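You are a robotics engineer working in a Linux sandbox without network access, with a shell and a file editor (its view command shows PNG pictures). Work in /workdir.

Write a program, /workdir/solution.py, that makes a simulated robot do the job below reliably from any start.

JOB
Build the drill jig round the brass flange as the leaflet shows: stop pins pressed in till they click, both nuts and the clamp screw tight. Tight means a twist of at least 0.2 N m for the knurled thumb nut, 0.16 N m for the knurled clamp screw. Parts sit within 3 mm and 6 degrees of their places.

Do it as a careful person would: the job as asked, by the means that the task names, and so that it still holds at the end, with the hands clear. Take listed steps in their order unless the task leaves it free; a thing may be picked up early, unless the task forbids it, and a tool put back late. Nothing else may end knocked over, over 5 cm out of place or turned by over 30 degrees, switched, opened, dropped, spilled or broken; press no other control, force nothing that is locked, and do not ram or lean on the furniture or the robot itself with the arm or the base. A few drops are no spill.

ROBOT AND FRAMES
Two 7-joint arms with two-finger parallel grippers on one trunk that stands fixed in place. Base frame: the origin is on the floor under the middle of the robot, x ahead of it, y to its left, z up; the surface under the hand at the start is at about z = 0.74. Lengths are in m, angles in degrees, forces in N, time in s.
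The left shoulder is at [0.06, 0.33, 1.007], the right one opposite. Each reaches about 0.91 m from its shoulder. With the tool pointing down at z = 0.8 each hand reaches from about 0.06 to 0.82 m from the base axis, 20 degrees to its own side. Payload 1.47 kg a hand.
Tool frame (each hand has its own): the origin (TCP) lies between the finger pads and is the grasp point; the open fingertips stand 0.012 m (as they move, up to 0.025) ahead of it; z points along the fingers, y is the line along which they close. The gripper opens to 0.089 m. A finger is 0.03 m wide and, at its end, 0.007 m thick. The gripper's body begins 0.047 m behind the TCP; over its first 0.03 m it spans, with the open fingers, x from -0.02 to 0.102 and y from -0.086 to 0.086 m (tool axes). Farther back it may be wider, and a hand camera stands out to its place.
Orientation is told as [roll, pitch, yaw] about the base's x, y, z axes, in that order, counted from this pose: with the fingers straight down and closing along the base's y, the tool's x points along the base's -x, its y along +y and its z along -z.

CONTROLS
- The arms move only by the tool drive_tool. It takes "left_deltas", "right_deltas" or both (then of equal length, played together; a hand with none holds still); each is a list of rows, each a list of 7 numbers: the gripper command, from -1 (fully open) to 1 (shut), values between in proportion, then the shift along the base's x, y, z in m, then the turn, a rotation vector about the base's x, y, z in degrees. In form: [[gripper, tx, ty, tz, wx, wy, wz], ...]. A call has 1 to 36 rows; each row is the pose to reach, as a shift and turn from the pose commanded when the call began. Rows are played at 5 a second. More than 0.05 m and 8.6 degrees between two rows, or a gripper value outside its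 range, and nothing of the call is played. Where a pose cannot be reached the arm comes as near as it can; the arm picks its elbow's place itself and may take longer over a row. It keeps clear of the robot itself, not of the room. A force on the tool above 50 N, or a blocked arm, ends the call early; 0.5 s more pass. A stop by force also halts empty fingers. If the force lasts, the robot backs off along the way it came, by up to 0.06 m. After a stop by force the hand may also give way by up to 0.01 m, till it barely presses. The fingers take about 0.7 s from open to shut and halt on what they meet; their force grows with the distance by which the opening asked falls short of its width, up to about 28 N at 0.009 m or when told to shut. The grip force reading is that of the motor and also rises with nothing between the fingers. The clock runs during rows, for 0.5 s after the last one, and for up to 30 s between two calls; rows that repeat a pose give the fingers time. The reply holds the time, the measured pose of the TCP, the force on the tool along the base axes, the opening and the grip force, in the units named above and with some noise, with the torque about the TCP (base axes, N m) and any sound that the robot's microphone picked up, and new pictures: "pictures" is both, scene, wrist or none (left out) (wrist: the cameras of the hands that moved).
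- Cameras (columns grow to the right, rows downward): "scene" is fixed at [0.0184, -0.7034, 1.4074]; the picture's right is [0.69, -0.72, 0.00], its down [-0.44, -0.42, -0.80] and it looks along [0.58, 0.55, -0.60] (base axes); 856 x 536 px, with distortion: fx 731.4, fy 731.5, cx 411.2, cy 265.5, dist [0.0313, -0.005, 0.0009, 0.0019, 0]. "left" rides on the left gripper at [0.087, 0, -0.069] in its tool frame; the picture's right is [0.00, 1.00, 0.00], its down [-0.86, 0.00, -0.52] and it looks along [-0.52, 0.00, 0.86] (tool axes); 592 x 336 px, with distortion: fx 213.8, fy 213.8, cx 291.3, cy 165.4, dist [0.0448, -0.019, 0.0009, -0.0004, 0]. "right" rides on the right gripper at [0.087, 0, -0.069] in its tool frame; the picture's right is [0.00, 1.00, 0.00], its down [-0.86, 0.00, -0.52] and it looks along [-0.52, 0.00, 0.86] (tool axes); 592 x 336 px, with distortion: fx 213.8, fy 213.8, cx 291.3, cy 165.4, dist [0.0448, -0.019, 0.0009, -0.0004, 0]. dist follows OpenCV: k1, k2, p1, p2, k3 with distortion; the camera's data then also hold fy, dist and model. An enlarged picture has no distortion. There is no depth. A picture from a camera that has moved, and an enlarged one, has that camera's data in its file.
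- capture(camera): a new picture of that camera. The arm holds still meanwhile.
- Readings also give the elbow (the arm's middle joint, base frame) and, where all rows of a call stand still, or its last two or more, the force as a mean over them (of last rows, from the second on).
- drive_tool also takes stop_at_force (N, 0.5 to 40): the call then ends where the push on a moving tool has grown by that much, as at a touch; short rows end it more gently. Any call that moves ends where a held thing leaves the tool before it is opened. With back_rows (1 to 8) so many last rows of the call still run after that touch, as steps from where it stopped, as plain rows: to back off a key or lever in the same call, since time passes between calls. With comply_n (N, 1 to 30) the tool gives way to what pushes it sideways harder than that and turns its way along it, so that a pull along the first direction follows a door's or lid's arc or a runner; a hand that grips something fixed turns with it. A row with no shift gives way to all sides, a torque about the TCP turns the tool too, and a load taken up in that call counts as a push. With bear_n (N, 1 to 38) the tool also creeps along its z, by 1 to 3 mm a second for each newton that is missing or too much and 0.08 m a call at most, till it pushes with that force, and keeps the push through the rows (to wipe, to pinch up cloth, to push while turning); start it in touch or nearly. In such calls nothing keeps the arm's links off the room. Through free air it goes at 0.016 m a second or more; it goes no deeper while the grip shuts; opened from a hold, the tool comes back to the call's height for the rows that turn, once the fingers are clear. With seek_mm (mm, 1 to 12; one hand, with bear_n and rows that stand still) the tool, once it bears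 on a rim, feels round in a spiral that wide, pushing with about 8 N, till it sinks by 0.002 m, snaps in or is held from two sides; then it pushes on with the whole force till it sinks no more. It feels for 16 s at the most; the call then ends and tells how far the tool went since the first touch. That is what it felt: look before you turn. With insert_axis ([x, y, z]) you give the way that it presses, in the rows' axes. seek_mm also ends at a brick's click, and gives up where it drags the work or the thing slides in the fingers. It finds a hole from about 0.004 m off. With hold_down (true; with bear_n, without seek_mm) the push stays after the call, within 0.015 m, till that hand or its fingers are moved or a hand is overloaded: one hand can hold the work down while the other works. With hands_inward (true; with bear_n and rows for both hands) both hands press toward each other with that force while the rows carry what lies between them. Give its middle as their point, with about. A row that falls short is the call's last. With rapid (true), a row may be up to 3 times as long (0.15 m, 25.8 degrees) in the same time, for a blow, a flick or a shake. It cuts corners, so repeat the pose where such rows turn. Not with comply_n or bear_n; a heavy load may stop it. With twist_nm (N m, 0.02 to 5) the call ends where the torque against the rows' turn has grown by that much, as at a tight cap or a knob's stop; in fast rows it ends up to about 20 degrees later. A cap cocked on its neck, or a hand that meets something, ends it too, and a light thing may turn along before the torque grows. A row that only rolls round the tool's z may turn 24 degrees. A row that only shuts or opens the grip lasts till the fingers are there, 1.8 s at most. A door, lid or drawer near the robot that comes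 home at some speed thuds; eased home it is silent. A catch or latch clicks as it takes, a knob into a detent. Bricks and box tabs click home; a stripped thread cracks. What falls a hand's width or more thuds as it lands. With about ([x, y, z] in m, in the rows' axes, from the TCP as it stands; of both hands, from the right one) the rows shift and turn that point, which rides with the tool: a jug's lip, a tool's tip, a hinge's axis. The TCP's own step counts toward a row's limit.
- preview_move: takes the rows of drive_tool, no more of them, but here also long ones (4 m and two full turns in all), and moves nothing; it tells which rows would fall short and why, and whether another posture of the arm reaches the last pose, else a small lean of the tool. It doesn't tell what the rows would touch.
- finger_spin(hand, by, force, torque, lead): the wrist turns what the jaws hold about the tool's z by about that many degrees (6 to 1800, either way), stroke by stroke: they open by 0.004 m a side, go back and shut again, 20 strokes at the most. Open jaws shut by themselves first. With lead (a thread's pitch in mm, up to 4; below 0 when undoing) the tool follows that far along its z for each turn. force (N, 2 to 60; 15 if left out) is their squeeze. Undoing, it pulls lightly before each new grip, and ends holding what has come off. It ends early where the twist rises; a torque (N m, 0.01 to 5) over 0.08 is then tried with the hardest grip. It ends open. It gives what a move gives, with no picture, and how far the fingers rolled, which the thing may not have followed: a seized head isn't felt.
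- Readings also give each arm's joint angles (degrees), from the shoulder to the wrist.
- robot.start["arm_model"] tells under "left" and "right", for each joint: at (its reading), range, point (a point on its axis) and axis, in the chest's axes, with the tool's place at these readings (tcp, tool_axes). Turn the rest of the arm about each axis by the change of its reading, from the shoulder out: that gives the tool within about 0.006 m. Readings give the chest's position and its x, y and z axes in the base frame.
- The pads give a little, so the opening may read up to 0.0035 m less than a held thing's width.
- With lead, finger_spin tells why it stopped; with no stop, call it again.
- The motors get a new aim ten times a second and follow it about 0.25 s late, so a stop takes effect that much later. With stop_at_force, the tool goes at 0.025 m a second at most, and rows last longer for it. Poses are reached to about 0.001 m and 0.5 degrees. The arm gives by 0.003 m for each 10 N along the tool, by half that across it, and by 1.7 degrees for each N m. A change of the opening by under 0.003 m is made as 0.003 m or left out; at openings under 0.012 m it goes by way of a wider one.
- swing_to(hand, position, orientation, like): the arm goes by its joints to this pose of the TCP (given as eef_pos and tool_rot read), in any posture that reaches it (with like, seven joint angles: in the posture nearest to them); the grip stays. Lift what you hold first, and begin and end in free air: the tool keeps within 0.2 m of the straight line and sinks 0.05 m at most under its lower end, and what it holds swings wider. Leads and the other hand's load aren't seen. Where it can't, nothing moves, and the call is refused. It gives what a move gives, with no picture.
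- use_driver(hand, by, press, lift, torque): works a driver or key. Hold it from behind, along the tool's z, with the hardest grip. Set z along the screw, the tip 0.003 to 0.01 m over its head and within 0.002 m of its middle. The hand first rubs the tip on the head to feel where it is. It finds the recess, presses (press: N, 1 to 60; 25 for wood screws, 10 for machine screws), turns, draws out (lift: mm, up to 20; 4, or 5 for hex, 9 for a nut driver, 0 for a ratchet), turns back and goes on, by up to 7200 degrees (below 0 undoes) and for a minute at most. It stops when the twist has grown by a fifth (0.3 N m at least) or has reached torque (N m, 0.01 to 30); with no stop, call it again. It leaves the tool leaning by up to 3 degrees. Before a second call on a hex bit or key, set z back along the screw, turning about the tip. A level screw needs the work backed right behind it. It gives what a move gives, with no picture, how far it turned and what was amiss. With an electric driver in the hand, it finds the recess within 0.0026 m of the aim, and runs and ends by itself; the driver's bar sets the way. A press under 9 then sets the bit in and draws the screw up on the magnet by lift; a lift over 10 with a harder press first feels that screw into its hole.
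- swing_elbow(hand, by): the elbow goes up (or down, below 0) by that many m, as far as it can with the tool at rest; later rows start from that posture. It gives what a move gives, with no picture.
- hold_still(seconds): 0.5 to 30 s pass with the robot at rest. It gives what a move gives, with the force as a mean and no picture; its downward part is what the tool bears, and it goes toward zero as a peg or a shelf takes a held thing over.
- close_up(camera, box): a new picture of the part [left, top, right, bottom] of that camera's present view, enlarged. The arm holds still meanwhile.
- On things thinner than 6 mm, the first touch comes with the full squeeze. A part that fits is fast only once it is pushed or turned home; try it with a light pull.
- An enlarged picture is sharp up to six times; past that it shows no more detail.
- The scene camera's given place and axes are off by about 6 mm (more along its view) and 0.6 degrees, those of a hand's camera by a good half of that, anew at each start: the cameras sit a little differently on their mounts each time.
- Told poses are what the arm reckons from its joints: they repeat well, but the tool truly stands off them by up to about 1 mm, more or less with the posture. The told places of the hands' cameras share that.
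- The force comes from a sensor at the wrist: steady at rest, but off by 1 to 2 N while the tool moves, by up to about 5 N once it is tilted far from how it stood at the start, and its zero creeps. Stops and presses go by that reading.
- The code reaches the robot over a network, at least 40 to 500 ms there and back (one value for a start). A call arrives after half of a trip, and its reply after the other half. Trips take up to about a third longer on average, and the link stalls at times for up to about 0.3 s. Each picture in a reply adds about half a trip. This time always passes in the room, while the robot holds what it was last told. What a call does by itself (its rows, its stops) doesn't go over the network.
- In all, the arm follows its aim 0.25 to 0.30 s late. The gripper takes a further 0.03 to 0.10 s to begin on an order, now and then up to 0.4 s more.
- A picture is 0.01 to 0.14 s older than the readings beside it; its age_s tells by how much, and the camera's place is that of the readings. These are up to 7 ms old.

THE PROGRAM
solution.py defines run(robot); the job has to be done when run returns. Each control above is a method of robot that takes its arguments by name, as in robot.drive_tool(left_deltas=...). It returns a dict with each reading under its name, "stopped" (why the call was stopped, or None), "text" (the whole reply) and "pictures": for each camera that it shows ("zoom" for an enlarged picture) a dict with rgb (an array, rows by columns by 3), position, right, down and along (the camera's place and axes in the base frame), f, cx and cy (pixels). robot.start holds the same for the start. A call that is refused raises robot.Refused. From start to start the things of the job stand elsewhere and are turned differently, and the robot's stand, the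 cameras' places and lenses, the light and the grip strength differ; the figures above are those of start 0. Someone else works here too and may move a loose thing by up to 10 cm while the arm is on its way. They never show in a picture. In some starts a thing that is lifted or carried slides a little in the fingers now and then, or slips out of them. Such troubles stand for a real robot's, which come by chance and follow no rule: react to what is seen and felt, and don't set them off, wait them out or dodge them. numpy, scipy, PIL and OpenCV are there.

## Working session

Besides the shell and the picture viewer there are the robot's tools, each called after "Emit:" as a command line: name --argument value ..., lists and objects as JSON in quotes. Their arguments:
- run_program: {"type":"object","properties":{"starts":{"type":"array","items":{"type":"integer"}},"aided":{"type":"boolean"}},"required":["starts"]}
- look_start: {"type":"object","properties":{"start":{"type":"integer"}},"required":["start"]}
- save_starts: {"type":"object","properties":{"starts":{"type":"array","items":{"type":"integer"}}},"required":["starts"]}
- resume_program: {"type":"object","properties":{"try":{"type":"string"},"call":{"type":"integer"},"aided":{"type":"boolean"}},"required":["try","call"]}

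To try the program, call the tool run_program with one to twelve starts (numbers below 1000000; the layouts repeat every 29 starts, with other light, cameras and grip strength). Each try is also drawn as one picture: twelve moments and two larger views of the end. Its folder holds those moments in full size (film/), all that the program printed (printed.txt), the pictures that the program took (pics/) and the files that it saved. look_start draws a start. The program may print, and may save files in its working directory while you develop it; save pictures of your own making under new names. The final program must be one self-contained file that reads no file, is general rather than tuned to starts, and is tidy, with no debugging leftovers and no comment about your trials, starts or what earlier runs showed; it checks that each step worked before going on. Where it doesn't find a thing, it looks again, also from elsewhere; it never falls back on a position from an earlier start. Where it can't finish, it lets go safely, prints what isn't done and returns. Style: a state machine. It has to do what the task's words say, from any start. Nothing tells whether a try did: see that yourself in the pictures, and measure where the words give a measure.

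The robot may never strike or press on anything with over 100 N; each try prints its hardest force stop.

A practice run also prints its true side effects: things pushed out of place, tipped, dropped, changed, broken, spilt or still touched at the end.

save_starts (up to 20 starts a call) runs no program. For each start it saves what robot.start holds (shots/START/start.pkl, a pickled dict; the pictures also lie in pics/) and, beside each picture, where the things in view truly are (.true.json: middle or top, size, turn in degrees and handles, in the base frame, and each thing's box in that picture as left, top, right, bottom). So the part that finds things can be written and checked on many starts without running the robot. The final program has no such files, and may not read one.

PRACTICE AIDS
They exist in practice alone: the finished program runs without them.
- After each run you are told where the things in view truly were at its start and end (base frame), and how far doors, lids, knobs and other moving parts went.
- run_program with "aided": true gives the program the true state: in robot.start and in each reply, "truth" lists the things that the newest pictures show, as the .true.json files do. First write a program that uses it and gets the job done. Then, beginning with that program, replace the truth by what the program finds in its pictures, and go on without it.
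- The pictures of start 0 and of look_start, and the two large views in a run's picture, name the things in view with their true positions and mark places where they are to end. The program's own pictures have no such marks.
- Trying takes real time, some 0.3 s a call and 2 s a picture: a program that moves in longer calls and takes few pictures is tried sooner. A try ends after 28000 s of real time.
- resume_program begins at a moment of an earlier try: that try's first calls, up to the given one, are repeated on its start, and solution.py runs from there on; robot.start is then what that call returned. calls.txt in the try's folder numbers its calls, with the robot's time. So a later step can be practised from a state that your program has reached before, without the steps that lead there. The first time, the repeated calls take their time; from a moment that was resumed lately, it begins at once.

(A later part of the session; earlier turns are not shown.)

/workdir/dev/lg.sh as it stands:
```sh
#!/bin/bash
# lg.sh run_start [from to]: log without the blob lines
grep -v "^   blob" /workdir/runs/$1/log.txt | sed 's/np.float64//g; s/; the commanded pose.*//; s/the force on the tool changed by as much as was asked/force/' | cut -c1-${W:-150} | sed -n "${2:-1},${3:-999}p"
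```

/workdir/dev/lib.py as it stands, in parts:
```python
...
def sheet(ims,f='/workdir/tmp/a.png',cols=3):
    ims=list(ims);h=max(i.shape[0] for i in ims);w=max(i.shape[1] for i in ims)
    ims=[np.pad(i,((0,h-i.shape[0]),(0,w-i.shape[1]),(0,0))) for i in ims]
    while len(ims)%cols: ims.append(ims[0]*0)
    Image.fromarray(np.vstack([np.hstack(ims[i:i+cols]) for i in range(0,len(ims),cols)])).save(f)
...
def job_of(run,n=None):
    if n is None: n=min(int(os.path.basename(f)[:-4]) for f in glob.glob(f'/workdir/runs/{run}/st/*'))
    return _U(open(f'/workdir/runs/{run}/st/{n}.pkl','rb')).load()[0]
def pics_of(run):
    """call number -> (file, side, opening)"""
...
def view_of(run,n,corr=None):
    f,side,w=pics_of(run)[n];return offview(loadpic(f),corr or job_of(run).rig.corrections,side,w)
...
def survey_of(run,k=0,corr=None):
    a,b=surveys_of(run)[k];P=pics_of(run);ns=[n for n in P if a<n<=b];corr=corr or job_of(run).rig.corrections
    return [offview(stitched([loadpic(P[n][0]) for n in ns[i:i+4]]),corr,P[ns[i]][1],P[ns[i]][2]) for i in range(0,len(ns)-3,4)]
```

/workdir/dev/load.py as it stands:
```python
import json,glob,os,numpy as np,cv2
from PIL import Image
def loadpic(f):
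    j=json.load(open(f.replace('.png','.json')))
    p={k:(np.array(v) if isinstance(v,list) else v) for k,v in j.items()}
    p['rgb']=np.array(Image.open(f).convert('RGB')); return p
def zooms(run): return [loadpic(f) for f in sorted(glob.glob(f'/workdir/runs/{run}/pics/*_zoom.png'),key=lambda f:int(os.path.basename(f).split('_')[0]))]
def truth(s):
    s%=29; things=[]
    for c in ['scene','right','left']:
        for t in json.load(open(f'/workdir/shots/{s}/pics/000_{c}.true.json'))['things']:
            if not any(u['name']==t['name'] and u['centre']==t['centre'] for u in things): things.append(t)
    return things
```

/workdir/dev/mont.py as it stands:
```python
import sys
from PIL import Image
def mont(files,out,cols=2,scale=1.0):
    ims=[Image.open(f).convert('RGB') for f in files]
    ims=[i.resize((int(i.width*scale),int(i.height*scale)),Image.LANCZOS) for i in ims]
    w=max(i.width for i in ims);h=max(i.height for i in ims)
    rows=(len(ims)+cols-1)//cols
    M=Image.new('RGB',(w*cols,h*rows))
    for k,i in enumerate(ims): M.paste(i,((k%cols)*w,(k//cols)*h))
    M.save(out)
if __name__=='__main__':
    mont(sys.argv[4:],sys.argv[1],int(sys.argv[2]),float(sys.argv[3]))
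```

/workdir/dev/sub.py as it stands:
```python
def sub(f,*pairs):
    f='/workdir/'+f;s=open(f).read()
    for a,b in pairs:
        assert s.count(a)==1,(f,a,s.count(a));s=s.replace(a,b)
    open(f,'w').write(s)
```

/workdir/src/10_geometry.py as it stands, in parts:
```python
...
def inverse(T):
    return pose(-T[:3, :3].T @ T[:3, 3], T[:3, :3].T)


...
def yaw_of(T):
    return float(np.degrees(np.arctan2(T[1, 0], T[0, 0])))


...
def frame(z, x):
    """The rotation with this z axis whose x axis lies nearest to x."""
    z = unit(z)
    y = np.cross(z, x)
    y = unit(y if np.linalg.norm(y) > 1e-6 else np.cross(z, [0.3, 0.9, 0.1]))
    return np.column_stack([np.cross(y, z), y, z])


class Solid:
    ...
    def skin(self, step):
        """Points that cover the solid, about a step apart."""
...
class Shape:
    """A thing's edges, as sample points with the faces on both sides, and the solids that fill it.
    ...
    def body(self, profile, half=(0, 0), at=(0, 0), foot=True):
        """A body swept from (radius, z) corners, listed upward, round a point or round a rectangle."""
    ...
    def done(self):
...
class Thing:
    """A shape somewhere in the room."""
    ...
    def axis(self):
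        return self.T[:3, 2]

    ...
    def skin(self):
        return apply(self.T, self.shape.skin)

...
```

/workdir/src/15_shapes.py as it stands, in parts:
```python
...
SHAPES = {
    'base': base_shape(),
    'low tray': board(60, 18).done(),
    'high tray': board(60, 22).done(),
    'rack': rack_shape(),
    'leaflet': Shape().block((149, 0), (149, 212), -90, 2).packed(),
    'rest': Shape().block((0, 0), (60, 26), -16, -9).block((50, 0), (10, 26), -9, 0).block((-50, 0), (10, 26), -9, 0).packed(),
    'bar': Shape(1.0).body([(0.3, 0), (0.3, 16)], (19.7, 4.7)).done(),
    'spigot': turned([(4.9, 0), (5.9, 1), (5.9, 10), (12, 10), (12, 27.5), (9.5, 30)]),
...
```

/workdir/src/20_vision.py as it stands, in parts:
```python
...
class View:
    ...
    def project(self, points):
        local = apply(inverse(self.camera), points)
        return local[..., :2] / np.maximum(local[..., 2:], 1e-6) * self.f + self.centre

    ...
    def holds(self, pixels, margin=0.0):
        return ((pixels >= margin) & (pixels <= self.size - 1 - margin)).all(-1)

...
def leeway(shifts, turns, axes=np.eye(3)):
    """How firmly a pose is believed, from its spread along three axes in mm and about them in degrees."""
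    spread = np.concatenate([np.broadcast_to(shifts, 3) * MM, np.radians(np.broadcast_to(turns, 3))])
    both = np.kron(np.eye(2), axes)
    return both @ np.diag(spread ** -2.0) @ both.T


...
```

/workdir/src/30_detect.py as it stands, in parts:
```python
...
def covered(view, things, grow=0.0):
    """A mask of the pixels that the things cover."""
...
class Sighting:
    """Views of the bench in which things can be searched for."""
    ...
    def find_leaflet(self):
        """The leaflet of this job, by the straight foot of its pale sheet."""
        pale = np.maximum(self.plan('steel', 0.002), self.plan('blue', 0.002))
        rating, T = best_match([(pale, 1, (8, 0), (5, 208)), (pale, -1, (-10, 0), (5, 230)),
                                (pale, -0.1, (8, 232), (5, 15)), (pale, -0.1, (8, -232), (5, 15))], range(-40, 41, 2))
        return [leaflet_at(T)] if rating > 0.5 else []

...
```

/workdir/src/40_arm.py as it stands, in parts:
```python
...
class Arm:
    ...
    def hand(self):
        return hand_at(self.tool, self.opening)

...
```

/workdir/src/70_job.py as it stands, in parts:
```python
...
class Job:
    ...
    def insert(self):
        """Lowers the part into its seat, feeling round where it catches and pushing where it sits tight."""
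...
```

```bash
cd /workdir && W=330 dev/lg.sh 024_start73 1 42 | cut -c1-170;  W=170 dev/lg.sh 024_start82 6 34
```

```text
prepare 0 t=0 r=0 rest bar 1
survey 2 t=8 r=9 rest bar 1
   bases [] 
rest bar 1: the base is not to be seen
recover 46 t=46 r=72 rest bar 1
choose 46 t=46 r=72 rest bar 1
survey 46 t=46 r=72 rest bar 1
calibrate 93 t=94 r=152 rest bar 1
   calibrated right [-0.8, -0.3, -5.1, 0.1, -0.1, -0.3] [0.88, 0.83, 0.87, 0.84] o000
   calibrated left [-0.3, 2.4, -3.0, 0.1, -0.1, -0.1] [0.77, 0.77] o001
take_stock 116 t=141 r=215 rest bar 1
   found [('plate', [0.768, -0.184, 0.761], 0, 0.77), ('bar', [0.614, -0.183, 0.763], 3, 0.62), ('nut', [0.608, -0.353, 0.773], 0, 0.8), ('bush', [0.753, -0.467, 0.754], 
choose 116 t=141 r=365 rest bar 1
revisit 116 t=141 r=365 rest bar 1
check 120 t=179 r=407 rest bar 1
   seated [0.21, -5.92, 0.29] 0.64 False o002
   base [0.2, 0.0, -0.1, 0.0, -0.0, -0.0] 0.82 
   seated [0.59, 3.11, 4.96] 0.48 False o003
rest bar 1: the bar is not in its seat
recover 126 t=186 r=421 rest bar 1
choose 128 t=191 r=425 rest bar 1
survey 128 t=191 r=425 rest bar 1
take_stock 187 t=248 r=511 rest bar 1
   found [('plate', [0.768, -0.184, 0.761], 0, 0.69), ('bush', [0.507, -0.192, 0.754], 0, 0.81), ('bush', [0.653, -0.461, 0.754], 0, 0.81), ('nut', [0.608, -0.353, 0.773]
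choose 187 t=248 r=523 rest bar 1
   relay left 6.20 [0.6747, 0.1074, 0.748] 0 tilt 0 10.0mm 
fetch 187 t=248 r=526 rest bar 1
   part True [-1.0, 0.3, 0.1, -0.5, -0.1, 0.1] 0.60 o004
   stereo [-0.1, -0.1, -0.7, 0.2, -1.2, -0.1] 0.68 
set_down 197 t=284 r=568 rest bar 1
   load bar [-0.5, -0.5, -0.3, 0.4, 0.3, 0.3] 0.68 o005
choose 204 t=296 r=588 rest bar 1
   direct right 0.20 [0.385, 0.0441, 0.748] 0 tilt 0 10.0mm 
fetch 204 t=296 r=588 rest bar 1
   part True [0.2, 0.1, -0.6, 0.2, -1.7, 0.2] 0.67 o006
   stereo [0.1, -0.2, 0.3, -0.6, 0.2, -0.3] 0.78 
bring 214 t=311 r=608 rest bar 1
   load bar [0.3, -0.9, -0.4, -1.3, 0.1, -0.3] 0.70 o007
   base [-0.0, 0.1, 0.1, -0.0, 0.0, 0.0] 0.81 
   load bar [0.0, -0.6, -0.7, -0.4, -0.1, -0.1] 0.73 o008
   base [0.1, 0.1, 0.2, -0.0, 0.0, 0.0] 0.79 
insert 221 t=320 r=630 rest bar 1
take_stock 68 t=82 r=120 rest bar 1
   found [('plate', [0.691, -0.252, 0.761], 0, 0.65), ('bar', [0.564, -0.232, 0.751], 5, 0.62), ('nut', [0.471, -0.456, 0.773], 0, 0.76), ('nut', [0.472, -0.396, 0.773], 
choose 68 t=82 r=394 rest bar 1
   direct right 0.80 [0.6357, -0.1075, 0.7589] 44 tilt 44 10.0mm 
fetch 68 t=82 r=394 rest bar 1
   part False [0.9, 1.3, -1.5, 2.4, 0.8, -0.4] 0.77 o002
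   stereo [-0.1, -0.4, 0.7, -0.4, -0.4, 0.0] 0.76 
bring 78 t=130 r=449 rest bar 1
   load bar [0.2, -1.5, -1.3, -1.8, 0.5, -1.3] 0.75 o003
   base [0.2, 0.1, -0.0, 0.0, 0.0, -0.0] 0.76 
   load bar [0.2, 0.1, -0.5, 0.5, 0.1, -0.0] 0.75 o004
   base [0.3, -0.0, -0.1, -0.0, 0.0, 0.1] 0.78 
insert 85 t=137 r=466 rest bar 1
   down 0.1mm [-0.4, -0.7, 0.3] [0.6, -0.8, 0.1]mm 
check 88 t=143 r=477 rest bar 1
   seated [0.88, -1.13, 1.44] 0.79 False o005
accept 91 t=146 r=482 rest bar 1
choose 91 t=146 r=482 rest bar 2
rest bar 2: no bar is to be had
recover 91 t=146 r=487 rest bar 2
choose 93 t=154 r=495 rest bar 2
survey 93 t=154 r=495 rest bar 2
   bases [(0.6786138454148918), (0.6660118606368686)] 
take_stock 153 t=212 r=589 rest bar 2
   found [('plate', [0.691, -0.252, 0.761], 0, 0.56), ('nut', [0.472, -0.397, 0.773], 0, 0.77), ('spigot', [0.656, 0.082, 0.755], 0, 0.74), ('nut', [0.471, -0.456, 0.773]
choose 153 t=212 r=616 rest bar 2
   relay right 8.90 [0.7601, -0.1217, 0.748] 0 tilt 15 10.0mm 
fetch 153 t=212 r=619 rest bar 2
   part True [0.7, -0.7, -0.7, -1.3, 0.0, 1.3] 0.70 o006
```

```bash
cd /workdir/dev && cat > t_a.py <<'E'
from lib import *
ims=[]
for s,k in ((64,1),(68,1),(78,1),(64,0)):
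    run=f'024_start{s}';V=survey_of(run,k);S=Sighting(V);L=S.find_leaflet()[0]
    print(s,k,L.T[:3,3],yaw_of(L.T))
    c=np.array([0.82,0.01,0.75])
    for v in V:
        u=v.project(c)
        if v.holds(u,20):
            im=v.rgb.copy();m=covered(v,[L]).astype(np.uint8);cs_,_=cv2.findContours(m,cv2.RETR_LIST,cv2.CHAIN_APPROX_NONE);cv2.drawContours(im,cs_,-1,(0,255,0),1)
            im=np.pad(im,((200,200),(200,200),(0,0)));x,y=u.astype(int);ims.append(im[y:y+400,x:x+400])
sheet(ims,cols=5)
E
python t_a.py; for s in 64 68 78; do grep -h "found" ../runs/024_start$s/log.txt | head -2 | grep -o "('bar'[^)]*)" | tr '\n' ' '; echo; done
```

```text
64 1 [ 0.792 -0.185  0.74 ] 0.0
68 1 [ 0.801 -0.158  0.74 ] -2.0
78 1 [ 0.795 -0.19   0.74 ] 0.0
64 0 [ 0.792 -0.182  0.74 ] 0.0
('bar', [0.46, -0.087, 0.748], 0, 0.68) ('bar', [0.8, 0.0, 0.746], 63, 0.62) ('bar', [0.648, -0.056, 0.748], 0, 0.63) 
('bar', [0.456, -0.103, 0.748], 0, 0.66) ('bar', [0.815, 0.017, 0.749], 63, 0.58) ('bar', [0.773, -0.168, 0.748], 0, 0.68) 
('bar', [0.588, 0.095, 0.745], 90, 0.59) ('bar', [0.686, 0.129, 0.748], 0, 0.58) ('bar', [0.92, 0.022, 0.755], 57, 0.68) ('bar', [0.686, 0.129, 0.748], 0, 0.5) 
```

View /workdir/tmp/a.png

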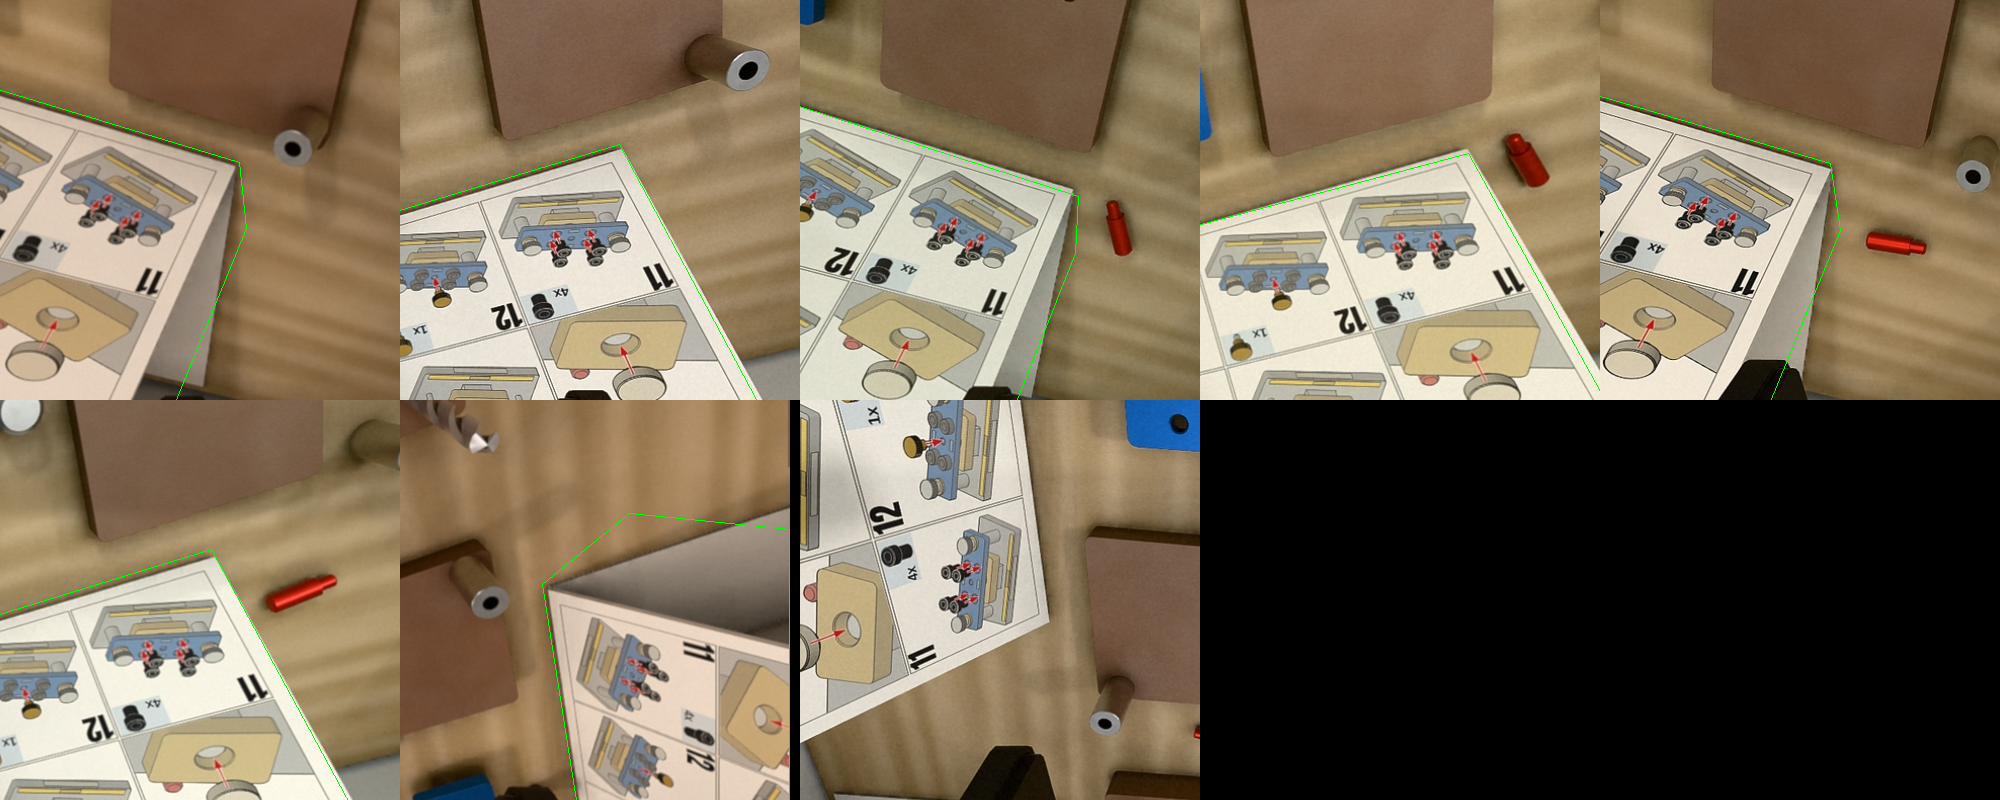

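```bash
cd /workdir && for k in bar spigot pin flange; do echo == $k; for d in runs/024_*; do grep -A1 -E "^(bring|set_down)" $d/log.txt | grep "load $k" | sed "s/^/${d: -2}/" | cut -c1-75; done | paste - - ; done; grep -h -E "^   (down|seated)" runs/024_*/log.txt | wc -l
```

```text
== bar
59   load bar [-0.2, 0.0, 2.1, -0.6, -1.2, -0.1] 0.68 o004	59   load bar [0.5, -4.7, 0.6, 40.7, 4.1, 0.1] 0.87 o008
59   load bar [-0.3, -0.0, -0.3, -0.2, -0.2, -0.2] 0.77 o010	64   load bar [-0.3, 0.1, -0.3, 0.3, -0.0, 0.1] 0.71 o003
64   load bar [0.2, -0.7, 0.7, -0.9, 0.0, -0.2] 0.70 o007	64   load bar [-0.4, 0.2, 0.1, 0.0, 1.0, 0.1] 0.71 o009
68   load bar [-0.0, -1.1, -0.9, -0.4, -0.0, 0.0] 0.76 o003	68   load bar [-0.2, -0.1, 0.9, 0.2, -0.3, 0.3] 0.65 o007
68   load bar [0.1, -0.6, -0.3, -1.3, -0.1, 0.1] 0.77 o009	70   load bar [0.5, -0.4, 0.5, 0.2, 0.3, -0.4] 0.66 o003
70   load bar [0.5, -0.4, -1.1, 0.6, 0.3, -0.5] 0.77 o007	73   load bar [-0.5, -0.5, -0.3, 0.4, 0.3, 0.3] 0.68 o005
73   load bar [0.3, -0.9, -0.4, -1.3, 0.1, -0.3] 0.70 o007	73   load bar [-0.2, 0.6, -1.5, -0.9, -0.2, -0.1] 0.78 o011
73   load bar [0.1, -0.6, -0.7, -0.4, 0.3, -0.2] 0.78 o013	77   load bar [-0.2, 0.3, -0.0, 0.2, 0.3, 0.1] 0.79 o003
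77   load bar [-0.2, 0.3, -0.4, -0.3, -0.9, 0.2] 0.78 o007	78   load bar [0.2, 0.6, 0.2, -0.3, -0.3, 0.8] 0.74 o005
78   load bar [0.5, -0.6, -0.5, -0.3, 0.3, -0.1] 0.77 o007	82   load bar [0.2, -1.5, -1.3, -1.8, 0.5, -1.3] 0.75 o003
82   load bar [0.5, 0.0, -0.8, 1.7, 0.4, -0.5] 0.72 o007	82   load bar [-0.3, -1.9, -2.4, -2.8, -0.0, 0.7] 0.74 o009
83   load bar [0.1, -2.9, -2.3, -2.9, 0.9, -0.5] 0.82 o003	83   load bar [2.4, 2.1, -2.0, -26.1, 30.1, 0.3] 0.89 o011
83   load bar [0.6, 0.1, -0.4, 0.7, 0.2, -0.1] 0.69 o013	84   load bar [0.6, -0.2, -0.3, 0.7, 0.3, 0.0] 0.80 o003
84   load bar [0.1, -0.7, -0.7, -0.5, -0.1, -0.1] 0.65 o007	
== spigot
59   load spigot [-0.1, 0.0, 0.0, 0.0, 0.1, -0.0] 0.86 o015	64   load spigot [-0.1, -0.1, 0.1, -0.2, -0.1, -0.1] 0.86 o015
64   load spigot [0.1, -0.2, 0.0, 0.1, 0.2, -0.0] 0.86 o018	68   load spigot [-0.0, -0.0, -0.2, 0.2, 0.3, -0.0] 0.85 o013
70   load spigot [0.0, -0.5, 0.1, 0.1, 0.1, 0.0] 0.85 o011	73   load spigot [0.2, 0.3, -0.1, -0.0, 0.2, 0.0] 0.84 o019
73   load spigot [0.5, 0.2, 0.2, -0.3, -0.2, 0.0] 0.89 o022	77   load spigot [-0.2, 0.1, 0.7, -0.3, 0.1, 0.0] 0.81 o011
77   load spigot [-0.1, 0.2, -0.1, -0.2, 0.3, 0.0] 0.79 o013	82   load spigot [-0.0, 0.0, 0.0, 0.1, -0.2, 0.0] 0.84 o013
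82   load spigot [0.1, 0.5, 0.2, 0.1, 0.7, 0.0] 0.75 o015	83   load spigot [-0.4, -0.1, -0.2, -0.1, 0.1, 0.0] 0.80 o017
84   load spigot [-0.0, -0.1, -0.4, -0.1, 0.3, 0.0] 0.80 o011	
== pin
59   load pin [-0.2, 0.2, -0.2, 0.1, -0.3, 0.1] 0.75 o019	59   load pin [0.0, -0.2, -0.7, -0.4, 0.5, 0.0] 0.77 o022
59   load pin [-0.0, -0.5, -0.2, -0.0, -0.5, -0.0] 0.70 o024	59   load pin [0.0, 0.3, 0.4, 0.2, 0.1, -0.0] 0.75 o026
64   load pin [-0.3, 0.5, -0.1, 0.2, 0.2, 0.0] 0.73 o023	68   load pin [-0.2, -0.5, 0.3, -0.1, -0.5, 0.1] 0.69 o017
68   load pin [-0.3, -0.3, -0.2, -0.5, 0.5, 0.0] 0.77 o020	68   load pin [0.1, -0.3, 0.2, -0.1, 0.3, -0.1] 0.74 o025
68   load pin [-0.0, -0.2, 0.4, -0.4, 0.7, 0.0] 0.72 o028	70   load pin [-0.2, -0.4, -0.2, 0.0, -0.0, 0.0] 0.80 o015
70   load pin [-0.0, -0.7, -0.1, -0.2, 0.3, 0.0] 0.78 o018	70   load pin [0.4, -0.2, -2.0, 0.0, 0.0, -0.1] 0.56 o023
70   load pin [-0.2, -0.5, -0.5, 0.1, 0.2, 0.0] 0.79 o026	70   load pin [0.4, -0.8, -0.3, 0.8, -1.4, 0.0] 0.78 o028
77   load pin [-0.6, 0.1, -0.0, -0.4, 1.1, 0.0] 0.67 o019	82   load pin [0.2, -0.2, 0.2, 0.1, 0.9, 0.0] 0.63 o020
82   load pin [0.0, 0.1, 0.2, 0.6, 1.6, -0.0] 0.72 o022	82   load pin [-0.1, -0.2, -0.0, -0.4, 0.4, -0.0] 0.70 o024
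83   load pin [-2.2, 0.4, -2.3, -0.1, 0.8, 0.0] 0.66 o022	84   load pin [-0.2, 0.1, -0.1, -0.0, -0.0, -0.1] 0.77 o015
84   load pin [-0.1, 0.2, 0.5, 0.1, 1.2, -0.0] 0.64 o018	84   load pin [0.0, 0.1, 0.8, 0.4, -0.6, 0.0] 0.66 o020
84   load pin [0.4, 0.0, -0.5, -0.1, 1.2, 0.0] 0.76 o022	84   load pin [-0.2, 0.1, 0.3, 0.3, 0.7, 0.0] 0.62 o024
84   load pin [-0.5, 0.5, -1.0, -0.0, 0.0, -0.1] 0.67 o029	
== flange
139
```

```bash
cd /workdir && python - <<'E'
import sys;sys.path.insert(0,'dev')
from lib import *
P=pics_of('024_start83');print(list(P)[34:46])
ims=[]
for n in list(P)[34:42]:
    v=view_of('024_start83',n);ims.append(v.rgb)
sheet([ims[0],ims[1],ims[2],ims[6]],cols=2)
E
```

```text
[73, 76, 81, 82, 84, 85, 91, 94, 103, 104, 105, 106]
```

View /workdir/tmp/a.png

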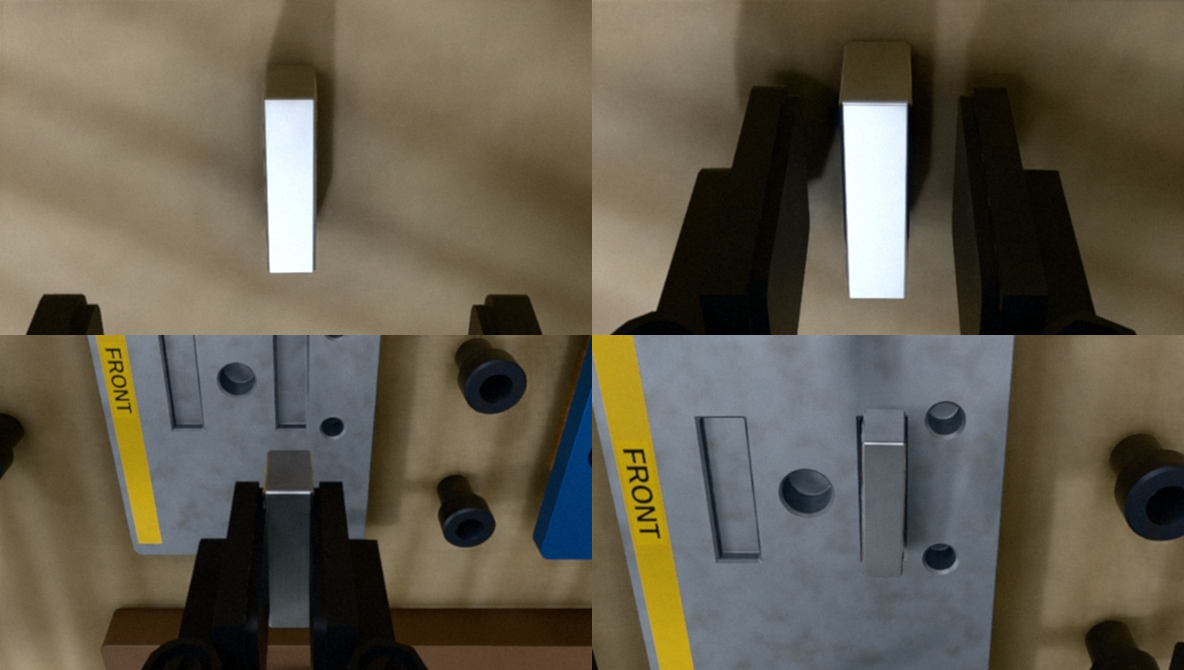

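```bash
cd /workdir && python dev/mont.py tmp/a.png 3 0.8 runs/024_start59/o007.jpg runs/024_start59/o008.jpg runs/024_start59/o009.jpg runs/024_start83/o010.jpg runs/024_start83/o011.jpg runs/024_start83/o012.jpg; grep -B6 -A8 "o008" runs/024_start59/log.txt | grep -v blob | cut -c1-150; grep -B6 -A8 "o011" runs/024_start83/log.txt | grep -v blob| cut -c1-150
```

```text
choose 170 t=234 r=667 rest bar 2
   relay left 7.40 [0.6362, 0.0307, 0.748] 0 tilt 0 40.0mm 
fetch 170 t=234 r=671 rest bar 2
   part True [-0.2, 0.5, -0.4, -0.1, -0.1, 1.3] 0.65 o007
   stereo [0.0, 0.1, -0.2, -0.4, 0.1, 0.1] 0.71 
set_down 180 t=250 r=692 rest bar 2
   load bar [0.5, -4.7, 0.6, 40.7, 4.1, 0.1] 0.87 o008
choose 187 t=262 r=714 rest bar 2
   direct right 0.0mm [0.385, -0.0351, 0.748] 0 tilt 0 10.0mm 
fetch 187 t=262 r=715 rest bar 2
   part True [-0.4, 4.5, -0.6, 0.8, -1.4, -0.4] 0.77 o009
   stereo [0.2, -0.0, 0.6, -0.5, 0.2, 0.4] 0.83 
bring 197 t=276 r=735 rest bar 2
   load bar [-0.3, -0.0, -0.3, -0.2, -0.2, -0.2] 0.77 o010
   base [0.1, 0.0, -0.0, -0.0, -0.0, -0.0] 0.85 
choose 360 t=454 r=894 rest bar 2
   relay right 6.30 [0.4994, -0.0902, 0.748] 0 tilt 0 40.0mm 
fetch 360 t=454 r=895 rest bar 2
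   part True [-0.6, -0.6, -0.7, -0.4, -0.0, 0.8] 0.65 o010
   stereo [-0.1, -0.0, -0.2, -0.4, -0.3, 0.4] 0.62 
set_down 368 t=474 r=922 rest bar 2
   load bar [2.4, 2.1, -2.0, -26.1, 30.1, 0.3] 0.89 o011
choose 375 t=485 r=943 rest bar 2
   direct right 0.30 [0.4125, -0.0528, 0.748] 0 tilt 0 10.0mm 
fetch 375 t=485 r=943 rest bar 2
   part True [-2.2, -0.9, -1.0, -0.0, -0.4, -0.2] 0.67 o012
   stereo [-0.3, 0.0, -0.6, -0.8, 0.7, 0.2] 0.67 
bring 383 t=496 r=960 rest bar 2
   load bar [0.6, 0.1, -0.4, 0.7, 0.2, -0.1] 0.69 o013
   base [-0.2, -0.6, 0.2, -0.0, -0.0, 0.1] 0.70 
```

View /workdir/tmp/a.png

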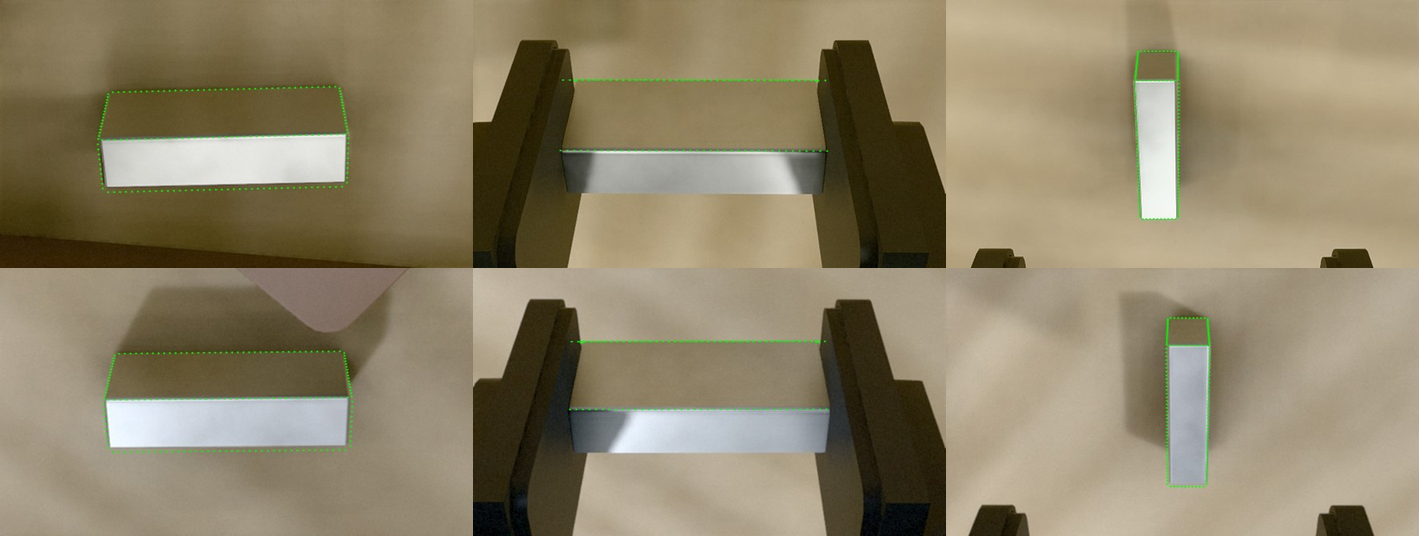

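```bash
cd /workdir/dev && cat > t_bar.py <<'E'
from lib import *
import re
cases=[]
for d in sorted(glob.glob('/workdir/runs/024_*')):
    run=os.path.basename(d);P=pics_of(run)
    L=[l.split() for l in open(d+'/log.txt') if ' t=' in l and ' r=' in l]
    for a,b in zip(L,L[1:]):
        if a[0]=='bring' and sys.argv[1] in ' '.join(a[4:]) and os.path.exists(f'{d}/st/{a[1]}.pkl'):
            j=job_of(run,int(a[1]));ns=[n for n in P if int(a[1])<n<=int(b[1])]
            if not j.right.load or not ns: continue
            v=view_of(run,ns[0],j.rig.corrections);cases.append((run,v,j.right.load.at(v.hand.T@j.right.load.T)))
            pre=[n for n in P if n<=int(a[1])][-2:]
            cases[-1]+=([view_of(run,n,j.rig.corrections) for n in pre],j.right.load)
print(len(cases))
def ev(name,sh):
    out=[]
    for run,v,t,pre,load in cases:
        t=Thing(t.kind,t.T,sh);t0=Thing(t.kind,pre[1].hand.T@load.T,sh)
        st=fit(t0,pre,(2,)+FINE,leeway(3,3));rel=inverse(pre[1].hand.T)@st.T
        h=Thing(t.kind,v.hand.T@rel,sh);axes=frame(v.hand.T[:3,1],UP)[:,[1,2,0]]
        f=fit(h,[v],COARSE+FINE,leeway((0.3,0.15,2.5),(0.3,3,0.3),axes));g=fit(h,[v],COARSE+FINE,leeway((2,0.15,3),(0.3,3,0.3),axes))
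        s0=fit(st,pre[:1],COARSE+FINE,leeway((4,4,.4),(.7,.7,8)))
        out.append([st.score,f.score,s0.score,(st.skin[:,2].min()-TABLE)*1000 if st.axis[2]>.99 and st.T[2,3]<.75 else np.nan,(f.middle-h.middle)[2]*1000,(g.middle-h.middle)[2]*1000,np.linalg.norm(s0.middle-st.middle)*1000])
    out=np.array(out);print(name,np.nanmean(out,0).round(2),np.nanstd(out,0).round(2)[3:])
if sys.argv[1]=='bar':
    ev('old',SHAPES['bar'])
    for c,cb in ((0.5,1.0),(0.4,0.8),(0.6,1.0),(0.8,0.8)):
        ev(f'both {c} {cb}',Shape(1.0).body([(0.01,0),(cb,cb),(cb,16-c),(cb-c+.01,16)],(20-cb,5-cb)).done())
        ev(f'inner {c} {cb}',Shape(1.0).body([(0.3,cb*.6),(0.3,16)],(19.7-c,4.7-c)).done())
    ev('mid',Shape(1.0).body([(0.3,0.5),(0.3,15.8)],(19.45,4.45)).done())
    for c in (.4,.5,.6,.7): ev(f'taper {c}',Shape(1.0).body([(0.9,0.7),(0.9-c,16)],(19.1,4.1)).done())
E
python t_bar.py bar
```

```text
19
old [ 0.76  0.73  0.77 -1.61 -0.09 -0.71  0.58] [1.07 0.89 0.9  0.32]
both 0.5 1.0 [ 0.8   0.76  0.77 -0.32  0.01 -0.01  0.23] [0.49 0.72 0.74 0.12]
inner 0.5 1.0 [0.78 0.73 0.78 1.07 0.05 0.11 0.38] [0.44 0.75 0.66 0.21]
both 0.4 0.8 [ 0.77  0.73  0.76 -1.24  0.44  0.64  0.17] [0.71 0.82 0.94 0.08]
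inner 0.4 0.8 [0.78 0.72 0.78 0.55 0.09 0.04 0.28] [0.6  0.77 0.75 0.2 ]
both 0.6 1.0 [ 0.79  0.77  0.76 -0.03 -0.01  0.01  0.27] [0.56 0.83 0.79 0.16]
inner 0.6 1.0 [ 0.76  0.73  0.76  1.5  -0.02 -0.01  0.57] [0.53 0.76 0.76 0.17]
both 0.8 0.8 [0.71 0.7  0.72 0.42 0.39 0.78 0.26] [0.64 0.7  0.71 0.17]
inner 0.8 0.8 [ 0.67  0.69  0.69  3.51 -0.61  0.41  0.68] [1.42 0.89 1.47 0.28]
mid [0.79 0.74 0.79 0.46 0.11 0.1  0.31] [0.53 0.73 0.58 0.16]
taper 0.4 [ 0.79  0.74  0.79  0.32 -0.05 -0.33  0.32] [0.62 0.74 0.72 0.2 ]
taper 0.5 [ 0.8   0.74  0.81  0.56 -0.22 -0.53  0.2 ] [0.63 0.81 0.69 0.11]
taper 0.6 [ 0.78  0.74  0.78  1.08 -0.4  -0.86  0.26] [0.62 0.92 0.86 0.18]
taper 0.7 [ 0.76  0.7   0.76  2.37 -0.65 -1.01  0.24] [1.17 0.74 1.24 0.18]
```

```bash
cd /workdir/dev && python - <<'E'
from sub import sub
sub('src/15_shapes.py',("Shape(1.0).body([(0.3, 0), (0.3, 16)], (19.7, 4.7)).done()","Shape(1.0).body([(0.1, 0), (1, 0.9), (1, 15.45), (0.45, 16)], (19, 4)).done()"))
sub('dev/t_bar.py',("if sys.argv[1]=='bar':","ev('now',SHAPES[sys.argv[1]])\nif 0:"))
E
for k in bar spigot pin; do python t_bar.py $k; done; for s in 59 70 82 84 68; do grep -E -A14 "^insert.*stop pin" ../runs/024_start$s/log.txt | grep -v -E "^(choose|fetch|accept)|load|base|part|direct" | head -22 | cut -c1-100; echo; done
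```

```text
19
now [ 0.8   0.77  0.77 -0.27  0.02 -0.02  0.25] [0.62 0.86 0.75 0.15]
8
now [ 0.82  0.82  0.86  0.21 -0.14 -0.19  0.33] [0.72 0.18 0.25 0.2 ]
16
now [ 0.7   0.68  0.75 -1.08 -0.04 -0.61  0.26] [0.   0.24 0.79 0.23]
insert 281 t=387 r=945 stop pin 1
   down 9.1mm [0.1, -0.2, 1.1] [0.4, 0.4, 9.1]mm 
   push 5 1.6mm [1.7, 1.4, 2.7] [-0.0, 0.4, 8.0]mm 
   down 8.3mm [0.3, -0.2, 1.5] [0.2, 0.4, 8.3]mm 
   push 5 2.0mm [0.0, 0.3, 5.4] [0.1, 0.5, 7.5]mm 
   down 8.0mm [0.1, 0.4, 1.1] [-0.0, -0.0, 8.0]mm 
   push 5 2.4mm [0.2, 0.5, 5.2] [-1.0, 0.5, 7.4]mm 
   down 7.8mm [-0.1, -0.2, 1.3] [-0.9, 0.6, 7.8]mm 
   push 5 2.8mm [-0.1, 1.0, 4.6] [0.4, 0.3, 7.3]mm 
stop pin 1: the pin would not go in
bring 295 t=410 r=1015 stop pin 1
insert 302 t=414 r=1028 stop pin 1
   down 9.0mm [0.3, 0.3, 0.4] [0.4, -0.0, 9.0]mm 
   push 5 1.6mm [-0.2, -1.4, 5.4] [0.0, 0.4, 8.1]mm 
   down 8.3mm [0.9, -0.2, 1.0] [-0.2, 0.4, 8.3]mm 
   push 5 2.0mm [-0.1, 0.6, 6.4] [-0.5, 0.3, 7.3]mm 
   down 7.7mm [-0.1, -0.1, 1.5] [-0.4, 0.4, 7.7]mm 
   push 5 2.4mm [0.3, 1.0, 5.6] [-0.4, 0.2, 7.0]mm 
   down 7.7mm [0.4, -0.2, 1.9] [-0.4, -0.1, 7.7]mm 
   push 5 2.8mm [1.0, 1.2, 3.4] [0.4, 0.3, 7.2]mm 
stop pin 1: the pin would not go in
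recover 315 t=436 r=1090 stop pin 1

insert 200 t=332 r=750 stop pin 1
   down 8.7mm [0.7, 0.2, 0.6] [0.1, 0.1, 8.7]mm 
   push 5 1.6mm [0.3, -0.1, 2.3] [0.2, 0.4, 7.1]mm 
   down 6.6mm [0.0, 0.1, -0.3] [0.0, 0.5, 6.6]mm 
   push 7 0.0mm [0.1, 0.3, 4.2] [-0.2, 0.2, 6.5]mm 
   push 13 0.0mm [-0.1, -0.3, 8.5] [-0.5, 0.2, 5.1]mm 
   push 15 0.0mm [-0.3, 0.0, 12.1] [-0.6, 0.3, 3.8]mm 
check 210 t=349 r=792 stop pin 1
   seated [0.36, 3.9, 0.6] 0.86 False o020
press 213 t=352 r=797 stop pin 1
   push 42 0.0mm [0.3, -0.3, 5.3] [-0.0, 0.2, 4.3]mm 
   push 42 0.0mm [-0.2, -0.2, 10.6] [-0.2, 0.1, 4.2]mm 
   ! 219 ['heard: snap']
   push 42 0.0mm [0.8, 0.1, 10.7] [-0.6, -0.2, 0.7]mm 
check 220 t=364 r=821 stop pin 1
--
insert 268 t=444 r=973 stop pin 2
   down 9.4mm [0.4, 0.2, 0.6] [0.5, 0.2, 9.4]mm 
   push 5 1.6mm [1.3, 0.8, 4.0] [-0.3, -0.0, 8.8]mm 
   down 8.8mm [0.8, 0.2, 0.7] [-0.1, -0.0, 8.8]mm 
   push 5 2.0mm [1.4, 0.9, 3.3] [0.1, 0.1, 8.4]mm 
   down 8.4mm [0.5, 0.3, 0.9] [0.3, 0.3, 8.4]mm 

insert 266 t=399 r=951 stop pin 1
   down 9.1mm [0.4, -0.2, 0.2] [0.6, 0.4, 9.1]mm 
   push 5 1.6mm [0.9, 0.3, 4.1] [-0.6, 0.1, 8.4]mm 
   down 8.5mm [0.5, 0.6, 0.5] [-0.6, -0.0, 8.5]mm 
   push 5 2.0mm [0.8, 1.0, 3.1] [-0.4, -0.0, 8.1]mm 
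   down 8.1mm [0.2, 0.1, 0.5] [-0.2, 0.1, 8.1]mm 
   push 5 2.4mm [1.0, 0.8, 3.0] [-0.1, 0.1, 7.8]mm 
   down 7.9mm [0.6, 1.0, 0.5] [0.0, 0.1, 7.9]mm 
   push 5 2.8mm [1.0, 1.1, 3.3] [0.3, 0.2, 7.6]mm 
stop pin 1: the pin would not go in
bring 280 t=425 r=1025 stop pin 1
insert 287 t=430 r=1043 stop pin 1
   down 8.7mm [0.7, -0.3, 0.1] [0.0, -0.3, 8.7]mm 
   push 5 1.6mm [1.9, 0.3, 3.0] [-0.1, 0.0, 8.2]mm 
   down 8.2mm [0.6, -0.4, 0.5] [0.0, 0.0, 8.2]mm 
   push 5 2.0mm [1.3, 0.2, 3.2] [0.5, -0.2, 7.7]mm 
   down 7.8mm [0.6, -0.5, 0.7] [0.7, -0.1, 7.8]mm 
   push 5 2.4mm [1.5, -0.1, 3.5] [-0.2, 0.4, 7.5]mm 
   down 7.5mm [1.0, 0.4, 0.4] [-0.2, 0.3, 7.5]mm 
   push 5 2.8mm [2.1, 0.1, 3.8] [0.3, 0.1, 7.3]mm 
stop pin 1: the pin would not go in
bring 301 t=455 r=1107 stop pin 1

insert 226 t=300 r=700 stop pin 1
   down 9.1mm [-0.1, 0.1, 0.4] [0.5, -0.3, 9.1]mm 
   push 5 1.6mm [0.1, -0.9, 3.9] [-0.3, 0.3, 8.2]mm 
   down 8.2mm [0.1, -0.1, 0.5] [-0.2, 0.2, 8.2]mm 
   push 5 2.0mm [0.5, 0.4, 3.4] [-0.4, 0.4, 7.8]mm 
   down 7.9mm [-0.1, 0.0, 0.6] [-0.2, 0.5, 7.9]mm 
   push 5 2.4mm [0.5, 0.9, 3.2] [-0.7, 0.1, 7.6]mm 
   down 7.6mm [-0.9, 0.5, 0.6] [-0.5, 0.1, 7.6]mm 
   push 5 2.8mm [-0.1, 1.5, 3.0] [-0.2, -0.1, 7.5]mm 
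stop pin 1: the pin would not go in
bring 240 t=324 r=766 stop pin 1
insert 247 t=329 r=783 stop pin 1
   down 9.5mm [0.1, 0.2, 0.2] [0.5, 0.2, 9.5]mm 
   push 5 1.6mm [1.1, 0.4, 3.0] [-0.7, -0.0, 8.9]mm 
   down 8.8mm [0.6, 0.1, 0.3] [-0.4, 0.1, 8.8]mm 
   push 5 2.0mm [0.4, 0.3, 3.3] [-0.2, -0.1, 8.4]mm 
   down 8.4mm [0.0, -0.1, 0.5] [-0.2, -0.0, 8.4]mm 
   push 5 2.4mm [0.8, 0.7, 3.5] [0.0, 0.2, 8.1]mm 
   down 8.4mm [0.3, 1.1, 0.8] [0.0, -0.1, 8.4]mm 
   push 5 2.8mm [0.3, 0.8, 3.6] [0.3, 0.2, 8.1]mm 
stop pin 1: the pin would not go in
recover 260 t=352 r=843 stop pin 1

insert 308 t=382 r=996 stop pin 1
   down 8.7mm [0.1, -0.2, 0.9] [0.7, 0.2, 8.7]mm 
   push 5 1.6mm [0.8, -0.2, 2.7] [-0.4, 0.3, 7.3]mm 
   down 7.1mm [0.8, 0.0, 0.3] [-0.2, 0.3, 7.1]mm 
   push 7 0.0mm [0.5, -0.1, 5.9] [-0.5, 0.1, 6.6]mm 
   push 13 0.0mm [0.3, -0.8, 9.3] [-0.9, -0.0, 5.1]mm 
   push 15 0.0mm [-1.1, -0.1, 13.9] [-0.8, -0.3, 4.1]mm 
check 318 t=397 r=1039 stop pin 1
   seated [0.63, 3.65, 1.4] 0.81 False o022
press 321 t=399 r=1044 stop pin 1
   push 42 0.0mm [0.2, -0.6, 5.8] [-0.1, -0.5, 4.0]mm 
   push 42 0.0mm [0.1, -0.4, 11.5] [0.1, -0.5, 3.8]mm 
   ! 327 ['heard: snap']
   push 42 0.0mm [2.7, 0.0, 10.9] [-1.0, -0.3, 0.2]mm 
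check 328 t=410 r=1070 stop pin 1
--
insert 376 t=469 r=1189 stop pin 2
   down 8.2mm [0.2, 0.3, 0.1] [0.4, 0.1, 8.2]mm 
   push 5 1.6mm [1.0, 0.8, 3.0] [-0.3, 0.5, 7.4]mm 
   down 7.3mm [0.9, 1.1, 0.4] [-0.2, 0.3, 7.3]mm 
   push 7 0.0mm [-0.2, 0.6, 6.8] [-0.3, 0.3, 7.2]mm 
   push 13 0.0mm [0.7, 0.8, 9.4] [-0.4, 0.3, 5.7]mm 
```

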